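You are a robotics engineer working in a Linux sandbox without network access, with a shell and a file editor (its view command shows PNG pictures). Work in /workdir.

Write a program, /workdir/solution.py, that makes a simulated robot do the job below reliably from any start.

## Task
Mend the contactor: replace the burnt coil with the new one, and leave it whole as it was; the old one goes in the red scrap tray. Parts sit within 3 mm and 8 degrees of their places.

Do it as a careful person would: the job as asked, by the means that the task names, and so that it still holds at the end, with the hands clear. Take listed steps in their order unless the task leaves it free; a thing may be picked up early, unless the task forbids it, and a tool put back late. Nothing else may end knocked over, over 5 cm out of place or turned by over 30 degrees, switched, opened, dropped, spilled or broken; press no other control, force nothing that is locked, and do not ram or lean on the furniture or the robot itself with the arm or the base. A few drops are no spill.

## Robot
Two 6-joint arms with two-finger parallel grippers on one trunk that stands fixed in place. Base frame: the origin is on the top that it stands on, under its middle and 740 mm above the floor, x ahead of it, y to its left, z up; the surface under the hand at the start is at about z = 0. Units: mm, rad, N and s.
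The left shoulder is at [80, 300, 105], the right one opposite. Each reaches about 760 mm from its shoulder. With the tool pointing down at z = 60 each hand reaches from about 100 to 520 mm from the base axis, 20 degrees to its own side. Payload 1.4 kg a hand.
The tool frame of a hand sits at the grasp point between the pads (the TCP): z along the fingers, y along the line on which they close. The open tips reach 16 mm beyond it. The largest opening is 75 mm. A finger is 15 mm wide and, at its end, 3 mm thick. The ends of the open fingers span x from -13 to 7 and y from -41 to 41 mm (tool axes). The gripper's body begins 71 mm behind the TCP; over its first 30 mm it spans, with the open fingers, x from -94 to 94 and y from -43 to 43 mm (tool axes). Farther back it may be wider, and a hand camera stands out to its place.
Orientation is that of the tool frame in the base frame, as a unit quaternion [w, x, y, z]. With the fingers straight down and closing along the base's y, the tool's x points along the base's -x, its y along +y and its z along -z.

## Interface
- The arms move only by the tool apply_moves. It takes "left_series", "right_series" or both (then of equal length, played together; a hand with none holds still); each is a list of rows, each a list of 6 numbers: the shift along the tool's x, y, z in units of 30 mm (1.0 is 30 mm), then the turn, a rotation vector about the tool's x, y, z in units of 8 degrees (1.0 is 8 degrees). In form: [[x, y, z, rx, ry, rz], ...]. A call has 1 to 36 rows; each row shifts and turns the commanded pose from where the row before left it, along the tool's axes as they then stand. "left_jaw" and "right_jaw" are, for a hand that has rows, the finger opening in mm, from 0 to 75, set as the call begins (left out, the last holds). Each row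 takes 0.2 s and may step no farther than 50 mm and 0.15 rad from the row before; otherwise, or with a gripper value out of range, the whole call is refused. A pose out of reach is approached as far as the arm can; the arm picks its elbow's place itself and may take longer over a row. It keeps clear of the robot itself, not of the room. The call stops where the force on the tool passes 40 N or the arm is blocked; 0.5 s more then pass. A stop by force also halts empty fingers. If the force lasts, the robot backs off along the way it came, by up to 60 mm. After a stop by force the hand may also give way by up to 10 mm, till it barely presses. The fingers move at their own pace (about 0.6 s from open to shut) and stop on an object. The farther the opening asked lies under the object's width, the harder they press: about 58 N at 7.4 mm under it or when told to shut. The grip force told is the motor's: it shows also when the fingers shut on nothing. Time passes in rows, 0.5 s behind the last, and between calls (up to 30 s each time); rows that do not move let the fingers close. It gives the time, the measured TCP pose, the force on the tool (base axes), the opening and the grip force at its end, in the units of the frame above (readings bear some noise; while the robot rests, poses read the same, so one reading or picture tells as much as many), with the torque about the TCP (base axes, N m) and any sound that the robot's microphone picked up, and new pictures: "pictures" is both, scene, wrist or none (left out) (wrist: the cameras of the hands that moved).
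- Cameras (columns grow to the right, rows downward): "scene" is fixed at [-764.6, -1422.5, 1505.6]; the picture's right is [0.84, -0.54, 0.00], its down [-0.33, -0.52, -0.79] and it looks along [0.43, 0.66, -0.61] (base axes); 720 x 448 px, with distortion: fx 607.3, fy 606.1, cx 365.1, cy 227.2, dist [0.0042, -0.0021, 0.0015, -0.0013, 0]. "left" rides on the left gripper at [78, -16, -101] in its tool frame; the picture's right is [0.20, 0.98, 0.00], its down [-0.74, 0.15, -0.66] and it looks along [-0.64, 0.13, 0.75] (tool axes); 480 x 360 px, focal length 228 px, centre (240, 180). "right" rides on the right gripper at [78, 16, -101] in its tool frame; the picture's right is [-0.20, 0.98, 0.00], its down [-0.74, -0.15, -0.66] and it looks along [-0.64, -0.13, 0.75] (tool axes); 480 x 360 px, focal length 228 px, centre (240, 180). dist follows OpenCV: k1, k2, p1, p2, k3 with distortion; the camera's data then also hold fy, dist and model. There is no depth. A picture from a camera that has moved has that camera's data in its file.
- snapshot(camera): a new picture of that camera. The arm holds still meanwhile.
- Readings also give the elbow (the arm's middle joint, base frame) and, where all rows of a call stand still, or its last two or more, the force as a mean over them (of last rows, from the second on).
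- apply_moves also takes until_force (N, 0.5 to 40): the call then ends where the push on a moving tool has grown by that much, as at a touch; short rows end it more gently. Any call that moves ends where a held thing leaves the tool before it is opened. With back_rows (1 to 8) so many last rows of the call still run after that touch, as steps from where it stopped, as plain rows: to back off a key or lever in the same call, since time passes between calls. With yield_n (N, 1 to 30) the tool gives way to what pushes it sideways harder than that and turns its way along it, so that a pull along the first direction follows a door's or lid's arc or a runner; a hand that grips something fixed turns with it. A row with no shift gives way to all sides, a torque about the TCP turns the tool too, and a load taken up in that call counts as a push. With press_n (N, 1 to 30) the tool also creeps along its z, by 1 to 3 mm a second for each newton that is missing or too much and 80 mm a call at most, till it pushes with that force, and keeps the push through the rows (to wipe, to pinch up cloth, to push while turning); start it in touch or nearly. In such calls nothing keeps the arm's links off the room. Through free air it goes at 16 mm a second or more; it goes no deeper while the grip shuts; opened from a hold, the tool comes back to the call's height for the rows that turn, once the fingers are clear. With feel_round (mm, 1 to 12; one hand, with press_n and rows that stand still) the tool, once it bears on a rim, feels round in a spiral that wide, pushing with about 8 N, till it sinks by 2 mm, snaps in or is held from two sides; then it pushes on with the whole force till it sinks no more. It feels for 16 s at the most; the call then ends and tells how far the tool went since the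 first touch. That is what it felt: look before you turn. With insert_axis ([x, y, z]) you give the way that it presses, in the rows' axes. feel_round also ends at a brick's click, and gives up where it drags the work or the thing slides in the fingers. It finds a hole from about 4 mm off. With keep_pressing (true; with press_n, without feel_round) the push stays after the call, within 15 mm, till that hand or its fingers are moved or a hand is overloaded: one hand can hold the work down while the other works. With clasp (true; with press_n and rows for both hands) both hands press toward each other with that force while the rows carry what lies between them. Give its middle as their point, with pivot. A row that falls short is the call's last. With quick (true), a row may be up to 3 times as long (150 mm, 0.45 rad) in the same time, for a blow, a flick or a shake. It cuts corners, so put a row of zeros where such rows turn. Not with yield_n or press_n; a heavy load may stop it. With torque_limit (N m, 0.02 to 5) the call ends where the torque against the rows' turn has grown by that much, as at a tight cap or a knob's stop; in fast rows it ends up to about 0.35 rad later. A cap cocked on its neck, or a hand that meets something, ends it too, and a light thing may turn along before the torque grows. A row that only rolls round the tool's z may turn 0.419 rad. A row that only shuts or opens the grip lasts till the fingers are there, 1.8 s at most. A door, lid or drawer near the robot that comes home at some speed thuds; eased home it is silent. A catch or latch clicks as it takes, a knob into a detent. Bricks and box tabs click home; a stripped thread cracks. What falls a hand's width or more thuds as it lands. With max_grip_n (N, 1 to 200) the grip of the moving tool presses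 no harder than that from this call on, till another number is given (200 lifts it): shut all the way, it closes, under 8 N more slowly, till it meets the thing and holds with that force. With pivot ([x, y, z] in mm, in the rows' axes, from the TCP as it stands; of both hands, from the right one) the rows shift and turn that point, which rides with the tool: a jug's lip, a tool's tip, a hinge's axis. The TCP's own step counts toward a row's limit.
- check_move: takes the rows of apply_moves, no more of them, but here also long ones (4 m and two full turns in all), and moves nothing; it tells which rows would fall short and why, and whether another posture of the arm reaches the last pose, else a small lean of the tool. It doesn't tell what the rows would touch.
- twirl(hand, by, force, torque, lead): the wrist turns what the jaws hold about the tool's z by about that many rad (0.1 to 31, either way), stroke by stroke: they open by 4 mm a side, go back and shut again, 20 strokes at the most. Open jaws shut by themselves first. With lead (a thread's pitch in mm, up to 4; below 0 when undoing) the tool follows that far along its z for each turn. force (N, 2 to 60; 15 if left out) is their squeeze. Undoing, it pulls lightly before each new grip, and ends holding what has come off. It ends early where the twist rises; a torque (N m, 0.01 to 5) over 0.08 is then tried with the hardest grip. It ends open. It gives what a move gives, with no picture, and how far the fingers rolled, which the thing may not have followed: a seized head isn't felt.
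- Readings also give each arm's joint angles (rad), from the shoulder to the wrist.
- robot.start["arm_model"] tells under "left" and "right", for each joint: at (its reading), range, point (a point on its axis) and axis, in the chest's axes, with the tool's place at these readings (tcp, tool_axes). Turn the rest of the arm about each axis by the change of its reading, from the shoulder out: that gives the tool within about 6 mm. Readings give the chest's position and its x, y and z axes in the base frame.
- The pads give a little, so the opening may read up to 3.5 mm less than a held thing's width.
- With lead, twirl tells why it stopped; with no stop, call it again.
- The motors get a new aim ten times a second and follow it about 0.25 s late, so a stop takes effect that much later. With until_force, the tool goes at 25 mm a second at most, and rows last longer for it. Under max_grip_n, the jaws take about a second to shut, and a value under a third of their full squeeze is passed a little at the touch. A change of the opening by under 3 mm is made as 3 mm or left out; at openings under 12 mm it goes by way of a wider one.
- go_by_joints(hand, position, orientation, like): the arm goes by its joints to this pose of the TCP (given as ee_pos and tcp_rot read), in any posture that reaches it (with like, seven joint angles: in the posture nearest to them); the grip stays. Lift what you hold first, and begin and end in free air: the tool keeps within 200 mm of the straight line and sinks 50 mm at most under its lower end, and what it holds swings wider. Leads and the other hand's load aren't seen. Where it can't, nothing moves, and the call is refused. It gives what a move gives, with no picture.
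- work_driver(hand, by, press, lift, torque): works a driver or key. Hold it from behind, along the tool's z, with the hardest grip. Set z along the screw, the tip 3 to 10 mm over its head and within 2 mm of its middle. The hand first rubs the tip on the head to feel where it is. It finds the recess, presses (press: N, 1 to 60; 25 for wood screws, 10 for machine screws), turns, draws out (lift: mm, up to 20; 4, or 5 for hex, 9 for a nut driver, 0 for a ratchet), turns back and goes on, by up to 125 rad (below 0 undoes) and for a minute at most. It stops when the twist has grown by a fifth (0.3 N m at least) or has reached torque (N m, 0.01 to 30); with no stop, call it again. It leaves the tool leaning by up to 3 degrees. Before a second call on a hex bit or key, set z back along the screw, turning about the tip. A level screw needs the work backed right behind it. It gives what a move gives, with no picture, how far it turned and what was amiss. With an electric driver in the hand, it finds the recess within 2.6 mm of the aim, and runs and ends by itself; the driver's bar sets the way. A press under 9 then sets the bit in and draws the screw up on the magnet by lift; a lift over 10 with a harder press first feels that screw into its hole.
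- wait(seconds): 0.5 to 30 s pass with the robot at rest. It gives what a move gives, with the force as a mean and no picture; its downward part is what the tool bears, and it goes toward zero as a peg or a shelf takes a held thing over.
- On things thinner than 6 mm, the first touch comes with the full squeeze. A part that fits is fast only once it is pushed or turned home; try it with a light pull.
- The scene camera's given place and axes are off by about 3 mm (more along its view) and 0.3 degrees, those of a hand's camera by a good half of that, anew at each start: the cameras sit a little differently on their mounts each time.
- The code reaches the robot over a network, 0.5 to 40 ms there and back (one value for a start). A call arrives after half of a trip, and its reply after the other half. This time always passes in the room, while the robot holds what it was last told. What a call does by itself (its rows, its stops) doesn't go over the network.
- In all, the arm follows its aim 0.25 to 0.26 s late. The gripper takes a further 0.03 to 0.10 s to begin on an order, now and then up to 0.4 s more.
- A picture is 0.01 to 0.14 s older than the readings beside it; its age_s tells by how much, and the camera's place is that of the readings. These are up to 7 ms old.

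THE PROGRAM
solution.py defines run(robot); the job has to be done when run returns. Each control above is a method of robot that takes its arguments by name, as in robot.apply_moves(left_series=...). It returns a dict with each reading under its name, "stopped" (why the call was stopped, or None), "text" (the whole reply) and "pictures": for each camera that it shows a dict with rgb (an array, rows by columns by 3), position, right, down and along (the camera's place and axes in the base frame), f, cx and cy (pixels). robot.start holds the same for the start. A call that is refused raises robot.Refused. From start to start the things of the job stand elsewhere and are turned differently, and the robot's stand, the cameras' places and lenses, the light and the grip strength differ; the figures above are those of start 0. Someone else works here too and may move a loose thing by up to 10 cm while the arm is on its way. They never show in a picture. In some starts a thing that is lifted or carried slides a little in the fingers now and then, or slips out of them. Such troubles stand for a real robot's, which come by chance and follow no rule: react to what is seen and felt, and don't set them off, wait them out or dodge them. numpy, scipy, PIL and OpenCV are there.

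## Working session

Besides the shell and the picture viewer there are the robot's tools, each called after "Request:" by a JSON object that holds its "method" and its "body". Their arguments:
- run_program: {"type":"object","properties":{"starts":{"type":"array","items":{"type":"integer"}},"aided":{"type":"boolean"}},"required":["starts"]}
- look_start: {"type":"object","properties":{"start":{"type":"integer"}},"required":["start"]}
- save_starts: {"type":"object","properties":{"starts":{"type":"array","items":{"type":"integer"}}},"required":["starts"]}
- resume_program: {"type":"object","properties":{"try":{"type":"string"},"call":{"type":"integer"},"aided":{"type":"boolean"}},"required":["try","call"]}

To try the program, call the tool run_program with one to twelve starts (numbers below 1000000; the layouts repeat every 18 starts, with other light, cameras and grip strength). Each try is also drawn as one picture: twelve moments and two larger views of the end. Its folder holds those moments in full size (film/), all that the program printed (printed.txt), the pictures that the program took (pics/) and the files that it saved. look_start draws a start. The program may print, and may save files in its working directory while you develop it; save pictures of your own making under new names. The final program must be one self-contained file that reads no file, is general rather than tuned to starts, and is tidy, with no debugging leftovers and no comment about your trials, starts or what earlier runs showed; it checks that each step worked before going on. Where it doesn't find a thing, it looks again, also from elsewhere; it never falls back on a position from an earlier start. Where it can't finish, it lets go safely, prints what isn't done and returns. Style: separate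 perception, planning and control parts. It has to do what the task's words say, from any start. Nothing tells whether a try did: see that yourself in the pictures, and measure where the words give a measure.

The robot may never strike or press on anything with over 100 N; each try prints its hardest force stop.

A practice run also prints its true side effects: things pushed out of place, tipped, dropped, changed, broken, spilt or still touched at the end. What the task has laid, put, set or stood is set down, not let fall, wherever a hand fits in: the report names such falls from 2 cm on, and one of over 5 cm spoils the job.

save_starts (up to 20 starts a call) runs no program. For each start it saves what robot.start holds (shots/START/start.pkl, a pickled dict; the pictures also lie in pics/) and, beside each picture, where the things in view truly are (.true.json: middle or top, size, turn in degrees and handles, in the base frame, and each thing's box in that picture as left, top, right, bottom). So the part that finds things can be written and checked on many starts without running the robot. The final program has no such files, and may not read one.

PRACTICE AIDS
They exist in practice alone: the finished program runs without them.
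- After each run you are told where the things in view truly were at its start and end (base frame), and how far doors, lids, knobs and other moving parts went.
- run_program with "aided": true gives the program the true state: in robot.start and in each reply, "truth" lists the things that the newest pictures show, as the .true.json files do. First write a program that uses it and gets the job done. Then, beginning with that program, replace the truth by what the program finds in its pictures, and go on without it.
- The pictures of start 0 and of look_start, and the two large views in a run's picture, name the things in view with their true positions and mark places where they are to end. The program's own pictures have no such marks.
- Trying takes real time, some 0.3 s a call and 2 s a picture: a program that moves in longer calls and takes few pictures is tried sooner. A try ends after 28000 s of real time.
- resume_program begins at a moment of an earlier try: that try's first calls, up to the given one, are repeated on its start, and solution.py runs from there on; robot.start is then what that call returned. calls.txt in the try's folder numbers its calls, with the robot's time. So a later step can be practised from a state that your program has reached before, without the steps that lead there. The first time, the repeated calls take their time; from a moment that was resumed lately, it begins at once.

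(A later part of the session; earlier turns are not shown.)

Request:
{"method": "run_program", "body": {"starts": [0,1,2,4,5,6,7,8,9,10,11,12], "aided": true}}

```text
start 0: the program ran to its end; ended at 102 s after 48 calls; force stops 0; side effects: none; picture: runs/014_start0/film.png
truly, at the start (base frame, mm): new coil middle [80.0, 145.0, 15.0], turned 36.0 degrees; contactor cover middle [300.0, 50.0, 70.0], turned -90.0 degrees; red scrap tray top [320.0, -220.0, 3.0], turned -90.0 degrees; red scrap tray middle [320.0, -220.0, 20.0], turned -90.0 degrees; contactor leaflet middle [512.0, -45.0, 133.0], turned -89.0 degrees; parts box middle [620.0, -420.0, 25.0], turned -96.0 degrees
truly, at the end (base frame, mm): new coil middle [80.0, 145.0, 15.0], turned 36.0 degrees; steel armature middle [300.0, 50.0, 67.0], turned -90.0 degrees; contact carrier middle [224.0, -78.0, 20.0], turned -161.0 degrees; contactor cover middle [331.0, 289.0, 44.0], turned -90.0 degrees; burnt coil middle [300.0, 51.0, 46.0], turned -90.0 degrees; red scrap tray top [320.0, -220.0, 3.0], turned -90.0 degrees; red scrap tray middle [320.0, -220.0, 20.0], turned -90.0 degrees; contactor leaflet middle [512.0, -45.0, 133.0], turned -89.0 degrees; parts box middle [620.0, -420.0, 25.0], turned -96.0 degrees
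core.Slipped: the contact carrier slipped out of the fingers
calls 48 time 102 cpu 25

start 1: the program ran to its end; ended at 352 s after 201 calls; force stops 0; side effects: none; picture: runs/014_start1/film.png
truly, at the start (base frame, mm): new coil middle [299.0, 238.0, 15.0], turned -8.0 degrees; contactor cover middle [300.0, 50.0, 70.0], turned -90.0 degrees; red scrap tray top [320.0, -220.0, 3.0], turned -90.0 degrees; red scrap tray middle [320.0, -220.0, 20.0], turned -90.0 degrees; contactor leaflet middle [544.0, 97.0, 133.0], turned -91.0 degrees; parts box middle [620.0, -420.0, 25.0], turned -96.0 degrees
truly, at the end (base frame, mm): new coil middle [300.0, 49.0, 46.0], turned 90.0 degrees; steel armature middle [299.0, 50.0, 67.0], turned -90.0 degrees; contact carrier middle [300.0, 50.0, 91.0], turned -90.0 degrees; contactor cover middle [142.0, -146.0, 44.0], turned -148.0 degrees; burnt coil middle [341.0, -221.0, 18.0], turned -60.0 degrees; red scrap tray top [320.0, -220.0, 3.0], turned -90.0 degrees; red scrap tray middle [320.0, -220.0, 20.0], turned -90.0 degrees; parts box middle [620.0, -420.0, 25.0], turned -96.0 degrees
core.Slipped: the cover slipped out of the fingers
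calls 201 time 352 cpu 45

start 2: the program ran to its end; ended at 190 s after 98 calls; force stops 0; side effects: none; picture: runs/014_start2/film.png
truly, at the start (base frame, mm): new coil middle [165.0, 163.0, 15.0], turned 65.0 degrees; contactor cover middle [350.0, 100.0, 70.0], turned -90.0 degrees; red scrap tray top [370.0, -170.0, 3.0], turned -90.0 degrees; red scrap tray middle [370.0, -170.0, 20.0], turned -90.0 degrees; contactor leaflet middle [580.0, 220.0, 133.0], turned -96.0 degrees; parts box middle [670.0, -370.0, 25.0], turned -96.0 degrees
truly, at the end (base frame, mm): new coil middle [165.0, 163.0, 15.0], turned 65.0 degrees; steel armature middle [199.0, -75.0, 12.0], turned -151.0 degrees; contact carrier middle [326.0, 396.0, 20.0], turned -61.0 degrees; contactor cover middle [355.0, 278.0, 44.0], turned -90.0 degrees; burnt coil middle [372.0, -171.0, 18.0], turned -61.0 degrees; red scrap tray top [370.0, -170.0, 3.0], turned -90.0 degrees; red scrap tray middle [370.0, -170.0, 20.0], turned -90.0 degrees; parts box middle [670.0, -370.0, 25.0], turned -96.0 degrees; contactor leaflet middle [580.0, 220.0, 133.0], turned -96.0 degrees
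core.Trouble: the burnt coil does not show where it was set down
calls 98 time 190 cpu 34

start 4: the program ran to its end; ended at 214 s after 114 calls; force stops 0; side effects: none; picture: runs/014_start4/film.png
truly, at the start (base frame, mm): new coil middle [272.0, 71.0, 15.0], turned 152.0 degrees; contact carrier middle [250.0, -100.0, 91.0], turned -90.0 degrees; contactor cover middle [250.0, -100.0, 70.0], turned -90.0 degrees; red scrap tray top [270.0, -370.0, 3.0], turned -90.0 degrees; red scrap tray middle [270.0, -370.0, 20.0], turned -90.0 degrees; contactor leaflet middle [497.0, -126.0, 133.0], turned -89.0 degrees; parts box middle [570.0, -570.0, 25.0], turned -96.0 degrees
truly, at the end (base frame, mm): new coil middle [272.0, 71.0, 15.0], turned 152.0 degrees; steel armature middle [134.0, 137.0, 12.0], turned 29.0 degrees; contact carrier middle [310.0, -253.0, 20.0], turned -31.0 degrees; contactor cover middle [385.0, 189.0, 44.0], turned -122.0 degrees; contactor leaflet middle [497.0, -126.0, 133.0], turned -89.0 degrees; red scrap tray middle [270.0, -370.0, 20.0], turned -90.0 degrees; board cover middle [235.0, 820.0, 33.0], turned -90.0 degrees
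core.Trouble: the new coil has moved
calls 114 time 214 cpu 32

start 5: the program ran to its end; ended at 100 s after 45 calls; force stops 0; side effects: none; picture: runs/014_start5/film.png
truly, at the start (base frame, mm): new coil middle [231.0, -16.0, 15.0], turned 168.0 degrees; contactor cover middle [300.0, -150.0, 70.0], turned -90.0 degrees; red scrap tray top [320.0, -420.0, 3.0], turned -90.0 degrees; red scrap tray middle [320.0, -420.0, 20.0], turned -90.0 degrees; contactor leaflet middle [529.0, -67.0, 133.0], turned -84.0 degrees; parts box middle [620.0, -620.0, 25.0], turned -96.0 degrees
truly, at the end (base frame, mm): new coil middle [231.0, -16.0, 15.0], turned 168.0 degrees; steel armature middle [299.0, -151.0, 67.0], turned -90.0 degrees; contact carrier middle [326.0, -301.0, 20.0], turned -95.0 degrees; contactor cover middle [507.0, -391.0, 44.0], turned -90.0 degrees; burnt coil middle [300.0, -150.0, 46.0], turned -90.0 degrees; red scrap tray top [320.0, -420.0, 3.0], turned -90.0 degrees; red scrap tray middle [320.0, -420.0, 20.0], turned -90.0 degrees; contactor leaflet middle [529.0, -67.0, 133.0], turned -84.0 degrees; parts box middle [620.0, -620.0, 25.0], turned -96.0 degrees
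core.Slipped: the contact carrier slipped out of the fingers
calls 45 time 100 cpu 27

start 6: the program ran to its end; ended at 68 s after 28 calls; force stops 0; side effects: none; picture: runs/014_start6/film.png
truly, at the start (base frame, mm): new coil middle [230.0, 217.0, 15.0], turned -135.0 degrees; contact carrier middle [300.0, 50.0, 91.0], turned -90.0 degrees; contactor cover middle [300.0, 50.0, 70.0], turned -90.0 degrees; red scrap tray top [320.0, -220.0, 3.0], turned -90.0 degrees; red scrap tray middle [320.0, -220.0, 20.0], turned -90.0 degrees; parts box middle [620.0, -420.0, 25.0], turned -96.0 degrees; contactor leaflet middle [543.0, 8.0, 133.0], turned -84.0 degrees
truly, at the end (base frame, mm): new coil middle [230.0, 217.0, 15.0], turned -135.0 degrees; steel armature middle [300.0, 50.0, 67.0], turned -90.0 degrees; contact carrier middle [300.0, 50.0, 91.0], turned -90.0 degrees; contactor cover middle [475.0, 383.0, 54.0], turned 47.0 degrees; burnt coil middle [300.0, 51.0, 46.0], turned -90.0 degrees; red scrap tray top [320.0, -220.0, 3.0], turned -90.0 degrees; red scrap tray middle [320.0, -220.0, 20.0], turned -90.0 degrees; contactor leaflet middle [543.0, 8.0, 133.0], turned -84.0 degrees; parts box middle [620.0, -420.0, 25.0], turned -96.0 degrees
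core.Slipped: the cover slipped out of the fingers
calls 28 time 68 cpu 24

start 7: the program ran to its end; ended at 195 s after 100 calls; force stops 0; side effects: none; picture: runs/014_start7/film.png
truly, at the start (base frame, mm): new coil middle [20.0, 88.0, 15.0], turned -23.0 degrees; contact carrier middle [200.0, -50.0, 91.0], turned -90.0 degrees; contactor cover middle [200.0, -50.0, 70.0], turned -90.0 degrees; red scrap tray top [220.0, -320.0, 3.0], turned -90.0 degrees; red scrap tray middle [220.0, -320.0, 20.0], turned -90.0 degrees; contactor leaflet middle [461.0, -98.0, 133.0], turned -93.0 degrees; parts box middle [520.0, -520.0, 25.0], turned -96.0 degrees; spray bottle middle [730.0, 50.0, 255.0], turned 90.0 degrees; duct cover middle [820.0, 300.0, 123.0], turned 90.0 degrees
truly, at the end (base frame, mm): new coil middle [20.0, 88.0, 15.0], turned -23.0 degrees; steel armature middle [350.0, 215.0, 12.0], turned -120.0 degrees; contact carrier middle [290.0, -198.0, 20.0], turned -31.0 degrees; contactor cover middle [196.0, 130.0, 44.0], turned -30.0 degrees; burnt coil middle [200.0, -49.0, 46.0], turned -90.0 degrees; red scrap tray top [220.0, -320.0, 3.0], turned -90.0 degrees; red scrap tray middle [220.0, -320.0, 20.0], turned -90.0 degrees; parts box middle [520.0, -520.0, 25.0], turned -96.0 degrees; contactor leaflet middle [461.0, -98.0, 133.0], turned -93.0 degrees
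core.Trouble: no hand can take the burnt coil to the scrap tray
calls 100 time 195 cpu 47

start 8: the program ran to its end; ended at 354 s after 216 calls; force stops 0; side effects: none; picture: runs/014_start8/film.png
truly, at the start (base frame, mm): new coil middle [114.0, -54.0, 15.0], turned 103.0 degrees; contact carrier middle [247.0, -106.0, 91.0], turned -45.0 degrees; contactor cover middle [247.0, -106.0, 70.0], turned -45.0 degrees; red scrap tray top [453.0, -283.0, 3.0], turned -45.0 degrees; red scrap tray middle [453.0, -283.0, 20.0], turned -45.0 degrees; spray bottle middle [552.0, 339.0, 255.0], turned 135.0 degrees; duct cover middle [438.0, 580.0, 123.0], turned 135.0 degrees; contactor leaflet middle [467.0, 36.0, 133.0], turned -43.0 degrees; spray bottle trigger middle [577.0, 313.0, 345.0], turned to -0.0 degrees (shut 0.0, open 20.0); parts box middle [806.0, -212.0, 25.0], turned -51.0 degrees
truly, at the end (base frame, mm): new coil middle [247.0, -106.0, 46.0], turned 135.0 degrees; contact carrier middle [247.0, -106.0, 91.0], turned -45.0 degrees; contactor cover middle [247.0, -106.0, 70.0], turned -45.0 degrees; burnt coil middle [453.0, -284.0, 18.0], turned -75.0 degrees; red scrap tray top [453.0, -283.0, 3.0], turned -45.0 degrees; duct cover middle [438.0, 580.0, 123.0], turned 135.0 degrees; red scrap tray middle [453.0, -283.0, 20.0], turned -45.0 degrees; spray bottle middle [552.0, 339.0, 255.0], turned 135.0 degrees; spray bottle trigger middle [577.0, 313.0, 345.0], turned to -0.0 degrees (shut 0.0, open 20.0)
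truly, parts that move: spray bottle trigger turns from 0 (shut) to 20 (open) degrees: -0 at the start, -0 to -0 on the way, -0 at the end
calls 216 time 354 cpu 48

start 9: the program ran to its end; ended at 245 s after 128 calls; force stops 0; side effects: none; picture: runs/014_start9/film.png
truly, at the start (base frame, mm): new coil middle [295.0, 204.0, 15.0], turned -98.0 degrees; contact carrier middle [300.0, 50.0, 91.0], turned -90.0 degrees; contactor cover middle [300.0, 50.0, 70.0], turned -90.0 degrees; red scrap tray middle [320.0, -220.0, 20.0], turned -90.0 degrees; contactor leaflet middle [543.0, 134.0, 133.0], turned -97.0 degrees; parts box middle [620.0, -420.0, 25.0], turned -96.0 degrees
truly, at the end (base frame, mm): new coil middle [301.0, 50.0, 46.0], turned -90.0 degrees; steel armature middle [153.0, -154.0, 12.0], turned -120.0 degrees; contact carrier middle [155.0, 108.0, 20.0], turned -150.0 degrees; contactor cover middle [331.0, 348.0, 44.0], turned -90.0 degrees; burnt coil middle [320.0, -219.0, 18.0], turned -59.0 degrees; red scrap tray top [320.0, -220.0, 3.0], turned -90.0 degrees; red scrap tray middle [320.0, -220.0, 20.0], turned -90.0 degrees; parts box middle [620.0, -420.0, 25.0], turned -96.0 degrees
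core.Trouble: the fingers met something on their way round the armature
calls 128 time 245 cpu 45

start 10: the program ran to its end; ended at 91 s after 42 calls; force stops 0; side effects: none; picture: runs/014_start10/film.png
truly, at the start (base frame, mm): new coil middle [280.0, 196.0, 15.0], turned 151.0 degrees; contactor cover middle [300.0, 50.0, 70.0], turned -90.0 degrees; red scrap tray middle [320.0, -220.0, 20.0], turned -90.0 degrees; contactor leaflet middle [557.0, 70.0, 133.0], turned -94.0 degrees; parts box middle [620.0, -420.0, 25.0], turned -96.0 degrees
truly, at the end (base frame, mm): new coil middle [280.0, 196.0, 15.0], turned 151.0 degrees; steel armature middle [300.0, 50.0, 67.0], turned -90.0 degrees; contact carrier middle [300.0, 50.0, 91.0], turned -90.0 degrees; contactor cover middle [346.0, 339.0, 44.0], turned -91.0 degrees; burnt coil middle [300.0, 51.0, 46.0], turned -90.0 degrees; red scrap tray top [320.0, -220.0, 3.0], turned -90.0 degrees; contactor leaflet middle [557.0, 70.0, 133.0], turned -94.0 degrees; red scrap tray middle [320.0, -220.0, 20.0], turned -90.0 degrees; parts box middle [620.0, -420.0, 25.0], turned -96.0 degrees
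core.Trouble: the fingers met something on their way round the contact carrier
calls 42 time 91 cpu 25

start 11: the program ran to its end; ended at 290 s after 163 calls; force stops 0; side effects: none; picture: runs/014_start11/film.png
truly, at the start (base frame, mm): new coil middle [302.0, 33.0, 15.0], turned 118.0 degrees; contact carrier middle [200.0, -200.0, 91.0], turned -90.0 degrees; contactor cover middle [200.0, -200.0, 70.0], turned -90.0 degrees; red scrap tray top [220.0, -470.0, 3.0], turned -90.0 degrees; contactor leaflet middle [455.0, -173.0, 133.0], turned -91.0 degrees; red scrap tray middle [220.0, -470.0, 20.0], turned -90.0 degrees; parts box middle [520.0, -670.0, 25.0], turned -96.0 degrees; duct cover middle [820.0, 150.0, 123.0], turned 90.0 degrees
truly, at the end (base frame, mm): new coil middle [200.0, -201.0, 46.0], turned 91.0 degrees; steel armature middle [200.0, -200.0, 67.0], turned -89.0 degrees; contact carrier middle [200.0, -200.0, 91.0], turned -90.0 degrees; contactor cover middle [387.0, -464.0, 44.0], turned -149.0 degrees; burnt coil middle [222.0, -473.0, 18.0], turned -149.0 degrees; red scrap tray top [220.0, -470.0, 3.0], turned -90.0 degrees; red scrap tray middle [220.0, -470.0, 20.0], turned -90.0 degrees; parts box middle [520.0, -670.0, 25.0], turned -96.0 degrees; contactor leaflet middle [455.0, -173.0, 133.0], turned -91.0 degrees
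core.Trouble: the fingers met something on their way round the cover
calls 163 time 290 cpu 46

start 12: the program ran to its end; ended at 166 s after 91 calls; force stops 0; side effects: ct burnt is still touched; picture: runs/014_start12/film.png
truly, at the start (base frame, mm): new coil middle [173.0, 59.0, 15.0], turned 49.0 degrees; contact carrier middle [200.0, -100.0, 91.0], turned -90.0 degrees; contactor cover middle [200.0, -100.0, 70.0], turned -90.0 degrees; red scrap tray top [220.0, -370.0, 3.0], turned -90.0 degrees; red scrap tray middle [220.0, -370.0, 20.0], turned -90.0 degrees; contactor leaflet middle [419.0, -66.0, 133.0], turned -98.0 degrees; parts box middle [520.0, -570.0, 25.0], turned -96.0 degrees; duct cover middle [820.0, 250.0, 123.0], turned 90.0 degrees
truly, at the end (base frame, mm): new coil middle [173.0, 59.0, 15.0], turned 49.0 degrees; steel armature middle [262.0, 106.0, 12.0], turned -30.0 degrees; contactor cover middle [377.0, -372.0, 44.0], turned -91.0 degrees; burnt coil middle [223.0, -374.0, 19.0], turned -150.0 degrees; red scrap tray top [220.0, -370.0, 3.0], turned -90.0 degrees; red scrap tray middle [220.0, -370.0, 20.0], turned -90.0 degrees; parts box middle [520.0, -570.0, 25.0], turned -96.0 degrees; contactor leaflet middle [419.0, -66.0, 133.0], turned -98.0 degrees
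core.Trouble: the burnt coil did not come to rest on the scrap tray
calls 91 time 166 cpu 31
```

```bash
cd /workdir; for d in runs/014_*; do echo == $d; grep -E "HEARD|STOP|TROUBLE|REACH|REFUSED|check|wiggle" $d/log.txt | sed -E 's/ +/ /g; s/d=\[[^]]*\]//' | cut -c1-260; done
```

```text
== runs/014_start0
[ 21 t 54.1] move left 4r  -> [301. 57.5 100.4] F[-0.6 -0.7 -2.2] w57.7 g55.6 HEARD pop 
[ 48 t 101.5] move left 17r  -> [183.4 -94.4 70.2] F[-0.4 -2.4 0.6] w25.8 g0.0 HEARD thud STOP stopped in row 15 (left hand): the held thing left the tool; the commanded pose is now the measured one 
[ 48 t 101.5] TROUBLE Slipped('the contact carrier slipped out of the fingers')
== runs/014_start1
[ 19 t 50.9] move left 4r  -> [297.7 46.7 93.1] F[-0.6 0.4 -3.7] w57.6 g57.1 HEARD pop 
[201 t 352.0] move left 19r  -> [ 147.8 -159.1 204.8] F[-0.3 -0.4 -0.1] w48.0 g0.0 STOP stopped in row 7 (left hand): the held thing left the tool; the commanded pose is now the measured one 
[201 t 352.0] TROUBLE Slipped('the cover slipped out of the fingers')
== runs/014_start10
[ 21 t 53.6] move left 4r  -> [293. 39.7 104.4] F[ 0.5 0.3 -3.7] w57.6 g50.1 HEARD pop 
[ 42 t 90.7] TROUBLE Trouble('the fingers met something on their way round the contact carrier')
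== runs/014_start11
[ 22 t 60.1] move right 4r  -> [ 193.9 -190.8 93.7] F[ 0.6 0.4 -3.1] w57.6 g49.7 HEARD pop 
[163 t 289.7] TROUBLE Trouble('the fingers met something on their way round the cover')
== runs/014_start12
[ 17 t 49.1] move right 4r  -> [ 196.6 -104.1 89.6] F[-0.7 -0.2 -3.8] w57.6 g56.0 HEARD pop 
[ 70 t 136.0] check right hand would fall short: row 24, 25, 26, 27, 28 (row 24: the arm would meet the robot's body; short by 9.0 mm and 0.0 rad; another posture of the arm reaches the last pose)
[ 71 t 136.0] check right hand would fall short: row 23, 24, 25, 26, 27, 28, 29 (row 23: the arm would meet the robot's body; short by 11.0 mm and 0.017 rad; no clear posture reaches the last pose from here; it does with the tool turned by [-0.227, 0.122, -0.0
[ 72 t 136.0] check right hand would fall short: row 26 (row 26: the arm would meet the robot's body; short by 7.0 mm and 0.0 rad; another posture of the arm reaches the last pose)
[ 73 t 136.0] check right hand would fall short: row 23, 24, 25, 26, 27, 28, 29 (row 23: the arm would meet the robot's body; short by 24.0 mm and 0.052 rad; no clear posture reaches the last pose from here; it does with the tool turned by [-0.209, 0.105, -0.1
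[ 88 t 161.9] move right 16r  {'until_force': 6} -> [ 222.1 -368.9 45.1] F[0.5 0.3 1.1] w45.3 g55.6 STOP stopped in row 12 (right hand): the force on the tool changed by as much as was asked; the commanded pose now lies on the row's line, as far along as the t
[ 89 t 163.4] move right 8r  {'until_force': 9} -> [ 222. -369.1 45.1] F[ 0.5 -0.1 1.6] w45.3 g56.9 STOP stopped in row 5 (right hand): the force on the tool changed by as much as was asked; the commanded pose now lies on the row's line, as far along as the to
[ 91 t 166.0] TROUBLE Trouble('the burnt coil did not come to rest on the scrap tray')
== runs/014_start2
[ 19 t 52.6] move left 4r  -> [348.9 98. 91.8] F[-0.4 -0.3 -2.7] w57.7 g51.4 HEARD pop 
[ 98 t 189.8] TROUBLE Trouble('the burnt coil does not show where it was set down')
== runs/014_start4
[ 22 t 57.0] move left 4r  -> [ 236.9 -113.2 109.6] F[ 1. 1.6 -3.2] w57.7 g53.9 HEARD pop 
[ 80 t 156.8] move right 10r  {'until_force': 6} -> [136.3 138.9 30.2] F[-0.1 -0.1 1. ] w19.7 g52.2 STOP stopped in row 10 (right hand): the force on the tool changed by as much as was asked; the commanded pose now lies on the row's line, as far along as the t
[114 t 214.4] TROUBLE Trouble('the new coil has moved')
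== runs/014_start5
[ 19 t 52.0] move right 4r  -> [ 300.5 -154.7 91.7] F[-0.3 0. -3.1] w57.8 g51.3 HEARD pop 
[ 45 t 100.0] move right 13r  -> [ 331.1 -297.6 51.1] F[0.2 0.5 0.5] w25.6 g0.2 STOP stopped in row 13 (right hand): the held thing left the tool; the commanded pose is now the measured one 
[ 45 t 100.0] TROUBLE Slipped('the contact carrier slipped out of the fingers')
== runs/014_start6
[ 21 t 54.0] move left 4r  -> [302.6 62.7 93.1] F[ 0.9 -0.4 -3.1] w57.7 g53.4 HEARD pop 
[ 28 t 68.0] move left 19r  -> [358.5 352.4 100. ] F[1.8 0.6 0.6] w48.0 g0.1 HEARD thud STOP stopped in row 17 (left hand): the held thing left the tool; the commanded pose is now the measured one 
[ 28 t 68.0] TROUBLE Slipped('the cover slipped out of the fingers')
== runs/014_start7
[ 30 t 86.8] move right 4r  -> [194.1 -52.8 90.8] F[-0.1 -1.2 -2.6] w57.6 g57.1 HEARD pop 
[ 93 t 195.1] check right hand would fall short: row 23, 24, 25, 26, 27, 28, 29 (row 23: the arm would meet the robot's body; short by 23.0 mm and 0.017 rad; no clear posture reaches the last pose from here; it does with the tool turned by [-0.192, 0.175, -0.0
[ 94 t 195.1] check right hand would fall short: row 23, 24, 25, 26, 27, 28, 29 (row 23: the arm would meet the robot's body; short by 9.0 mm and 0.0 rad; no clear posture reaches the last pose from here; it does with the tool turned by [-0.192, 0.175, -0.035]
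[ 95 t 195.1] check right hand would fall short: row 23, 24, 25, 26, 27, 28, 29 (row 23: the arm would meet the robot's body; short by 34.0 mm and 0.035 rad; no clear posture reaches the last pose from here; it does with the tool turned by [-0.017, 0.262, 0.0]
[ 96 t 195.1] check right hand would fall short: row 25, 26, 27 (row 25: the arm would meet the robot's body; short by 18.0 mm and 0.0 rad; another posture of the arm reaches the last pose)
[ 97 t 195.1] check right hand would fall short: row 23, 24, 25, 26, 27, 28, 29 (row 23: the arm would meet the robot's body; short by 42.0 mm and 0.052 rad; no clear posture reaches the last pose from here; it does with the tool turned by [-0.349, 0.367, -0.1
[ 98 t 195.1] check right hand would fall short: row 26 (row 26: the arm would meet the robot's body; short by 8.0 mm and 0.0 rad; another posture of the arm reaches the last pose)
[ 99 t 195.1] check right hand would fall short: row 23, 24, 25, 26, 27, 28, 29 (row 23: the arm would meet the robot's body; short by 48.0 mm and 0.07 rad; no clear posture reaches the last pose from here; it does with the tool turned by [-0.332, 0.367, -0.17
[100 t 195.1] check right hand would fall short: row 26 (row 26: the arm would meet the robot's body; short by 8.0 mm and 0.0 rad; another posture of the arm reaches the last pose)
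[100 t 195.1] TROUBLE Trouble('no hand can take the burnt coil to the scrap tray')
== runs/014_start8
[ 18 t 51.6] move right 4r  -> [ 250.9 -113.8 92.2] F[-0.7 -0.1 -3.4] w57.6 g50.6 HEARD pop 
[127 t 225.5] move right 13r  {'until_force': 6} -> [168.9 159.6 25.8] F[ 0.4 -0.1 2.1] w42.0 g0.1 STOP stopped in row 13 (right hand): the force on the tool changed by as much as was asked; the commanded pose now lies on the row's line, as far along as the to
[210 t 342.5] move right 4r  -> [ 252. -111.4 78.1] F[-2.4 1.8 13.4] w57.6 g50.7 HEARD snap 
== runs/014_start9
[ 21 t 58.6] move left 4r  -> [297.5 53.6 87.5] F[-0.1 -0.9 -2.7] w57.7 g56.9 HEARD pop 
[128 t 244.9] TROUBLE Trouble('the fingers met something on their way round the armature')
```

```bash
cd /workdir; ls runs/014_start6/film; python - <<'EOF'
import cv2,numpy as np,glob
ims=[]
for s in (0,1,5,6):
    im=cv2.imread(f'runs/014_start{s}/film.png'); ims.append(im[600:])
cv2.imwrite('/tmp/v.png',np.vstack(ims))
EOF
dev/lg 014_start0 44 48 | head -12; dev/lg 014_start1 196 201| head -14; dev/lg 014_start5 41 45| head -12; dev/lg 014_start6 21 28| head -14
```

```text
00_0s.png
01_6s.png
02_9s.png
03_31s.png
04_37s.png
05_42s.png
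06_42s.png
07_47s.png
08_53s.png
09_59s.png
10_68s.png
11_68s.png
[ 44] move left 5r d=[-4.53 -2.76 -6.33] -> [302.1 55.3 91.7] F[ 0.2 -0.6 -0.4] w57.7 g0.1 
[ 44] > grasp contact carrier 36
[ 45] move left 4r d=[0. 0. 0.] {'left_jaw': 26.0} -> [301.9 55.1 91.8] F[ 0.6 -1.1 0. ] w35.0 g54.7 
[ 45] > draw_up 26 True left
[ 46] move left 5r d=[ -2.94 1.6 -13.97] -> [300.9 55.7 102.2] F[ 0. 0.3 -1.4] w35.0 g55.3 
[ 47] move left 6r d=[ -1.87 -0.95 -14.04] -> [299.8 54.8 117.2] F[-1. 0.2 -2.2] w35.0 g54.7 
[ 47] > put_down bench left
[ 48] move left 17r d=[ 51.18 -182.31 59.95] -> [183.4 -94.4 70.2] F[-0.4 -2.4 0.6] w25.8 g0.0 HEARD thud STOP stopped in row 15 (left hand): the held thing left the tool; the commanded pose is now th
[ 48] TROUBLE Slipped('the contact carrier slipped out of the fingers')
[ 48] Traceback (most recent call last):
 Job(robot).work()
 if not hand.follow(self.planner.route(hand, goal, floor)):
[196] move left 4r d=[ 0. -0. 0.] {'left_jaw': 48.0} -> [ 143.3 -168.1 63.9] F[ 0.6 -2. 1.2] w57.6 g56.3 
[196] > draw_up 30 False left
[197] move left 6r d=[-19.44 -0.49 -35.74] -> [ 142.3 -161.6 83.8] F[ 0.5 0.7 -3.4] w57.6 g56.6 
[198] move left 5r d=[-5.15 -2.15 -0.19] -> [ 142.4 -165.4 88.5] F[ 1.6 -1.6 -2.4] w57.6 g57.1 
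[199] move left 5r d=[2.01 0.81 1. ] -> [ 142.2 -165.8 88.4] F[ 0.4 -0.5 -2.9] w57.6 g57.0 
[200] move left 5r d=[ 0.46 -0.53 -0.2 ] -> [ 141.9 -165.7 88.1] F[ 0.4 -1.1 -2.2] w57.6 g56.8 
[200] > fit_in left
[201] move left 19r d=[-52.36 273.43 -64.45] -> [ 147.8 -159.1 204.8] F[-0.3 -0.4 -0.1] w48.0 g0.0 STOP stopped in row 7 (left hand): the held thing left the tool; the commanded pose is now the measur
[201] TROUBLE Slipped('the cover slipped out of the fingers')
[201] Traceback (most recent call last):
 Job(robot).work()
 if not hand.follow(self.planner.route(hand, goal, floor)):
 if not self._send(self._paced(commands, pace), **options):
 raise Slipped(f'the {self.load} slipped out of the fingers')
[ 41] view right a=True q=0.73 n=402 innov [ 0. -0.13 0.11] [-0.35 0.16 -0.92] True
[ 41] > grasp contact carrier 36
[ 42] move right 4r d=[0. 0. 0.] {'right_jaw': 26.0} -> [ 303. -153.2 91.4] F[ 0.1 -0.9 1.8] w35.1 g49.7 
[ 42] > draw_up 26 True right
[ 43] move right 6r d=[ -5.82 4.83 -21.51] -> [ 301.6 -152.5 102.7] F[ 0.2 -0.1 -2.2] w35.1 g49.8 
[ 44] move right 6r d=[ -4.49 -2.67 -12.74] -> [ 302.7 -152.3 116. ] F[-0.7 0. -1.2] w35.1 g50.3 
[ 44] > put_down bench right
[ 45] move right 13r d=[ -8.93 -148.98 78.13] -> [ 331.1 -297.6 51.1] F[0.2 0.5 0.5] w25.6 g0.2 STOP stopped in row 13 (right hand): the held thing left the tool; the commanded pose is now the measure
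[ 45] TROUBLE Slipped('the contact carrier slipped out of the fingers')
[ 45] Traceback (most recent call last):
 Job(robot).work()
 if not hand.follow(self.planner.route(hand, goal, floor)):
[ 21] move left 4r d=[-1.45 0.16 -3.72] -> [302.6 62.7 93.1] F[ 0.9 -0.4 -3.1] w57.7 g53.4 HEARD pop 
[ 21] > draw_up 98 True left
[ 22] move left 7r d=[ -6.06 -2.58 -12.63] -> [302. 62.8 106.8] F[-0.2 0.6 -3.2] w57.7 g53.6 
[ 23] move left 5r d=[-6.32 0.25 -0.14] -> [306.4 63.7 110. ] F[-0.2 -0.3 -2.2] w57.7 g52.9 
[ 24] move left 7r d=[ -1.85 -1.95 -22.6 ] -> [303. 62.5 129.6] F[ 1. -0.4 -3.4] w57.7 g53.2 
[ 25] move left 4r d=[-3.31 2.17 3.02] -> [305.8 62.7 132. ] F[-0.1 -0.6 -1.2] w57.7 g52.9 
[ 26] move left 6r d=[ -3.98 -2.12 -16.27] -> [304.7 62.2 152.8] F[-2. 2.4 -4.5] w57.7 g52.7 
[ 27] move left 6r d=[-10.27 2.6 -19.48] -> [305.1 62.4 174.2] F[-1.6 2.5 -4.4] w57.7 g53.5 
[ 27] > put_down bench left
[ 28] move left 19r d=[ -6.72 294.46 102.83] -> [358.5 352.4 100. ] F[1.8 0.6 0.6] w48.0 g0.1 HEARD thud STOP stopped in row 17 (left hand): the held thing left the tool; the commanded pose is now the
[ 28] TROUBLE Slipped('the cover slipped out of the fingers')
[ 28] Traceback (most recent call last):
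 Job(robot).work()
 if not hand.follow(self.planner.route(hand, goal, floor)):
```

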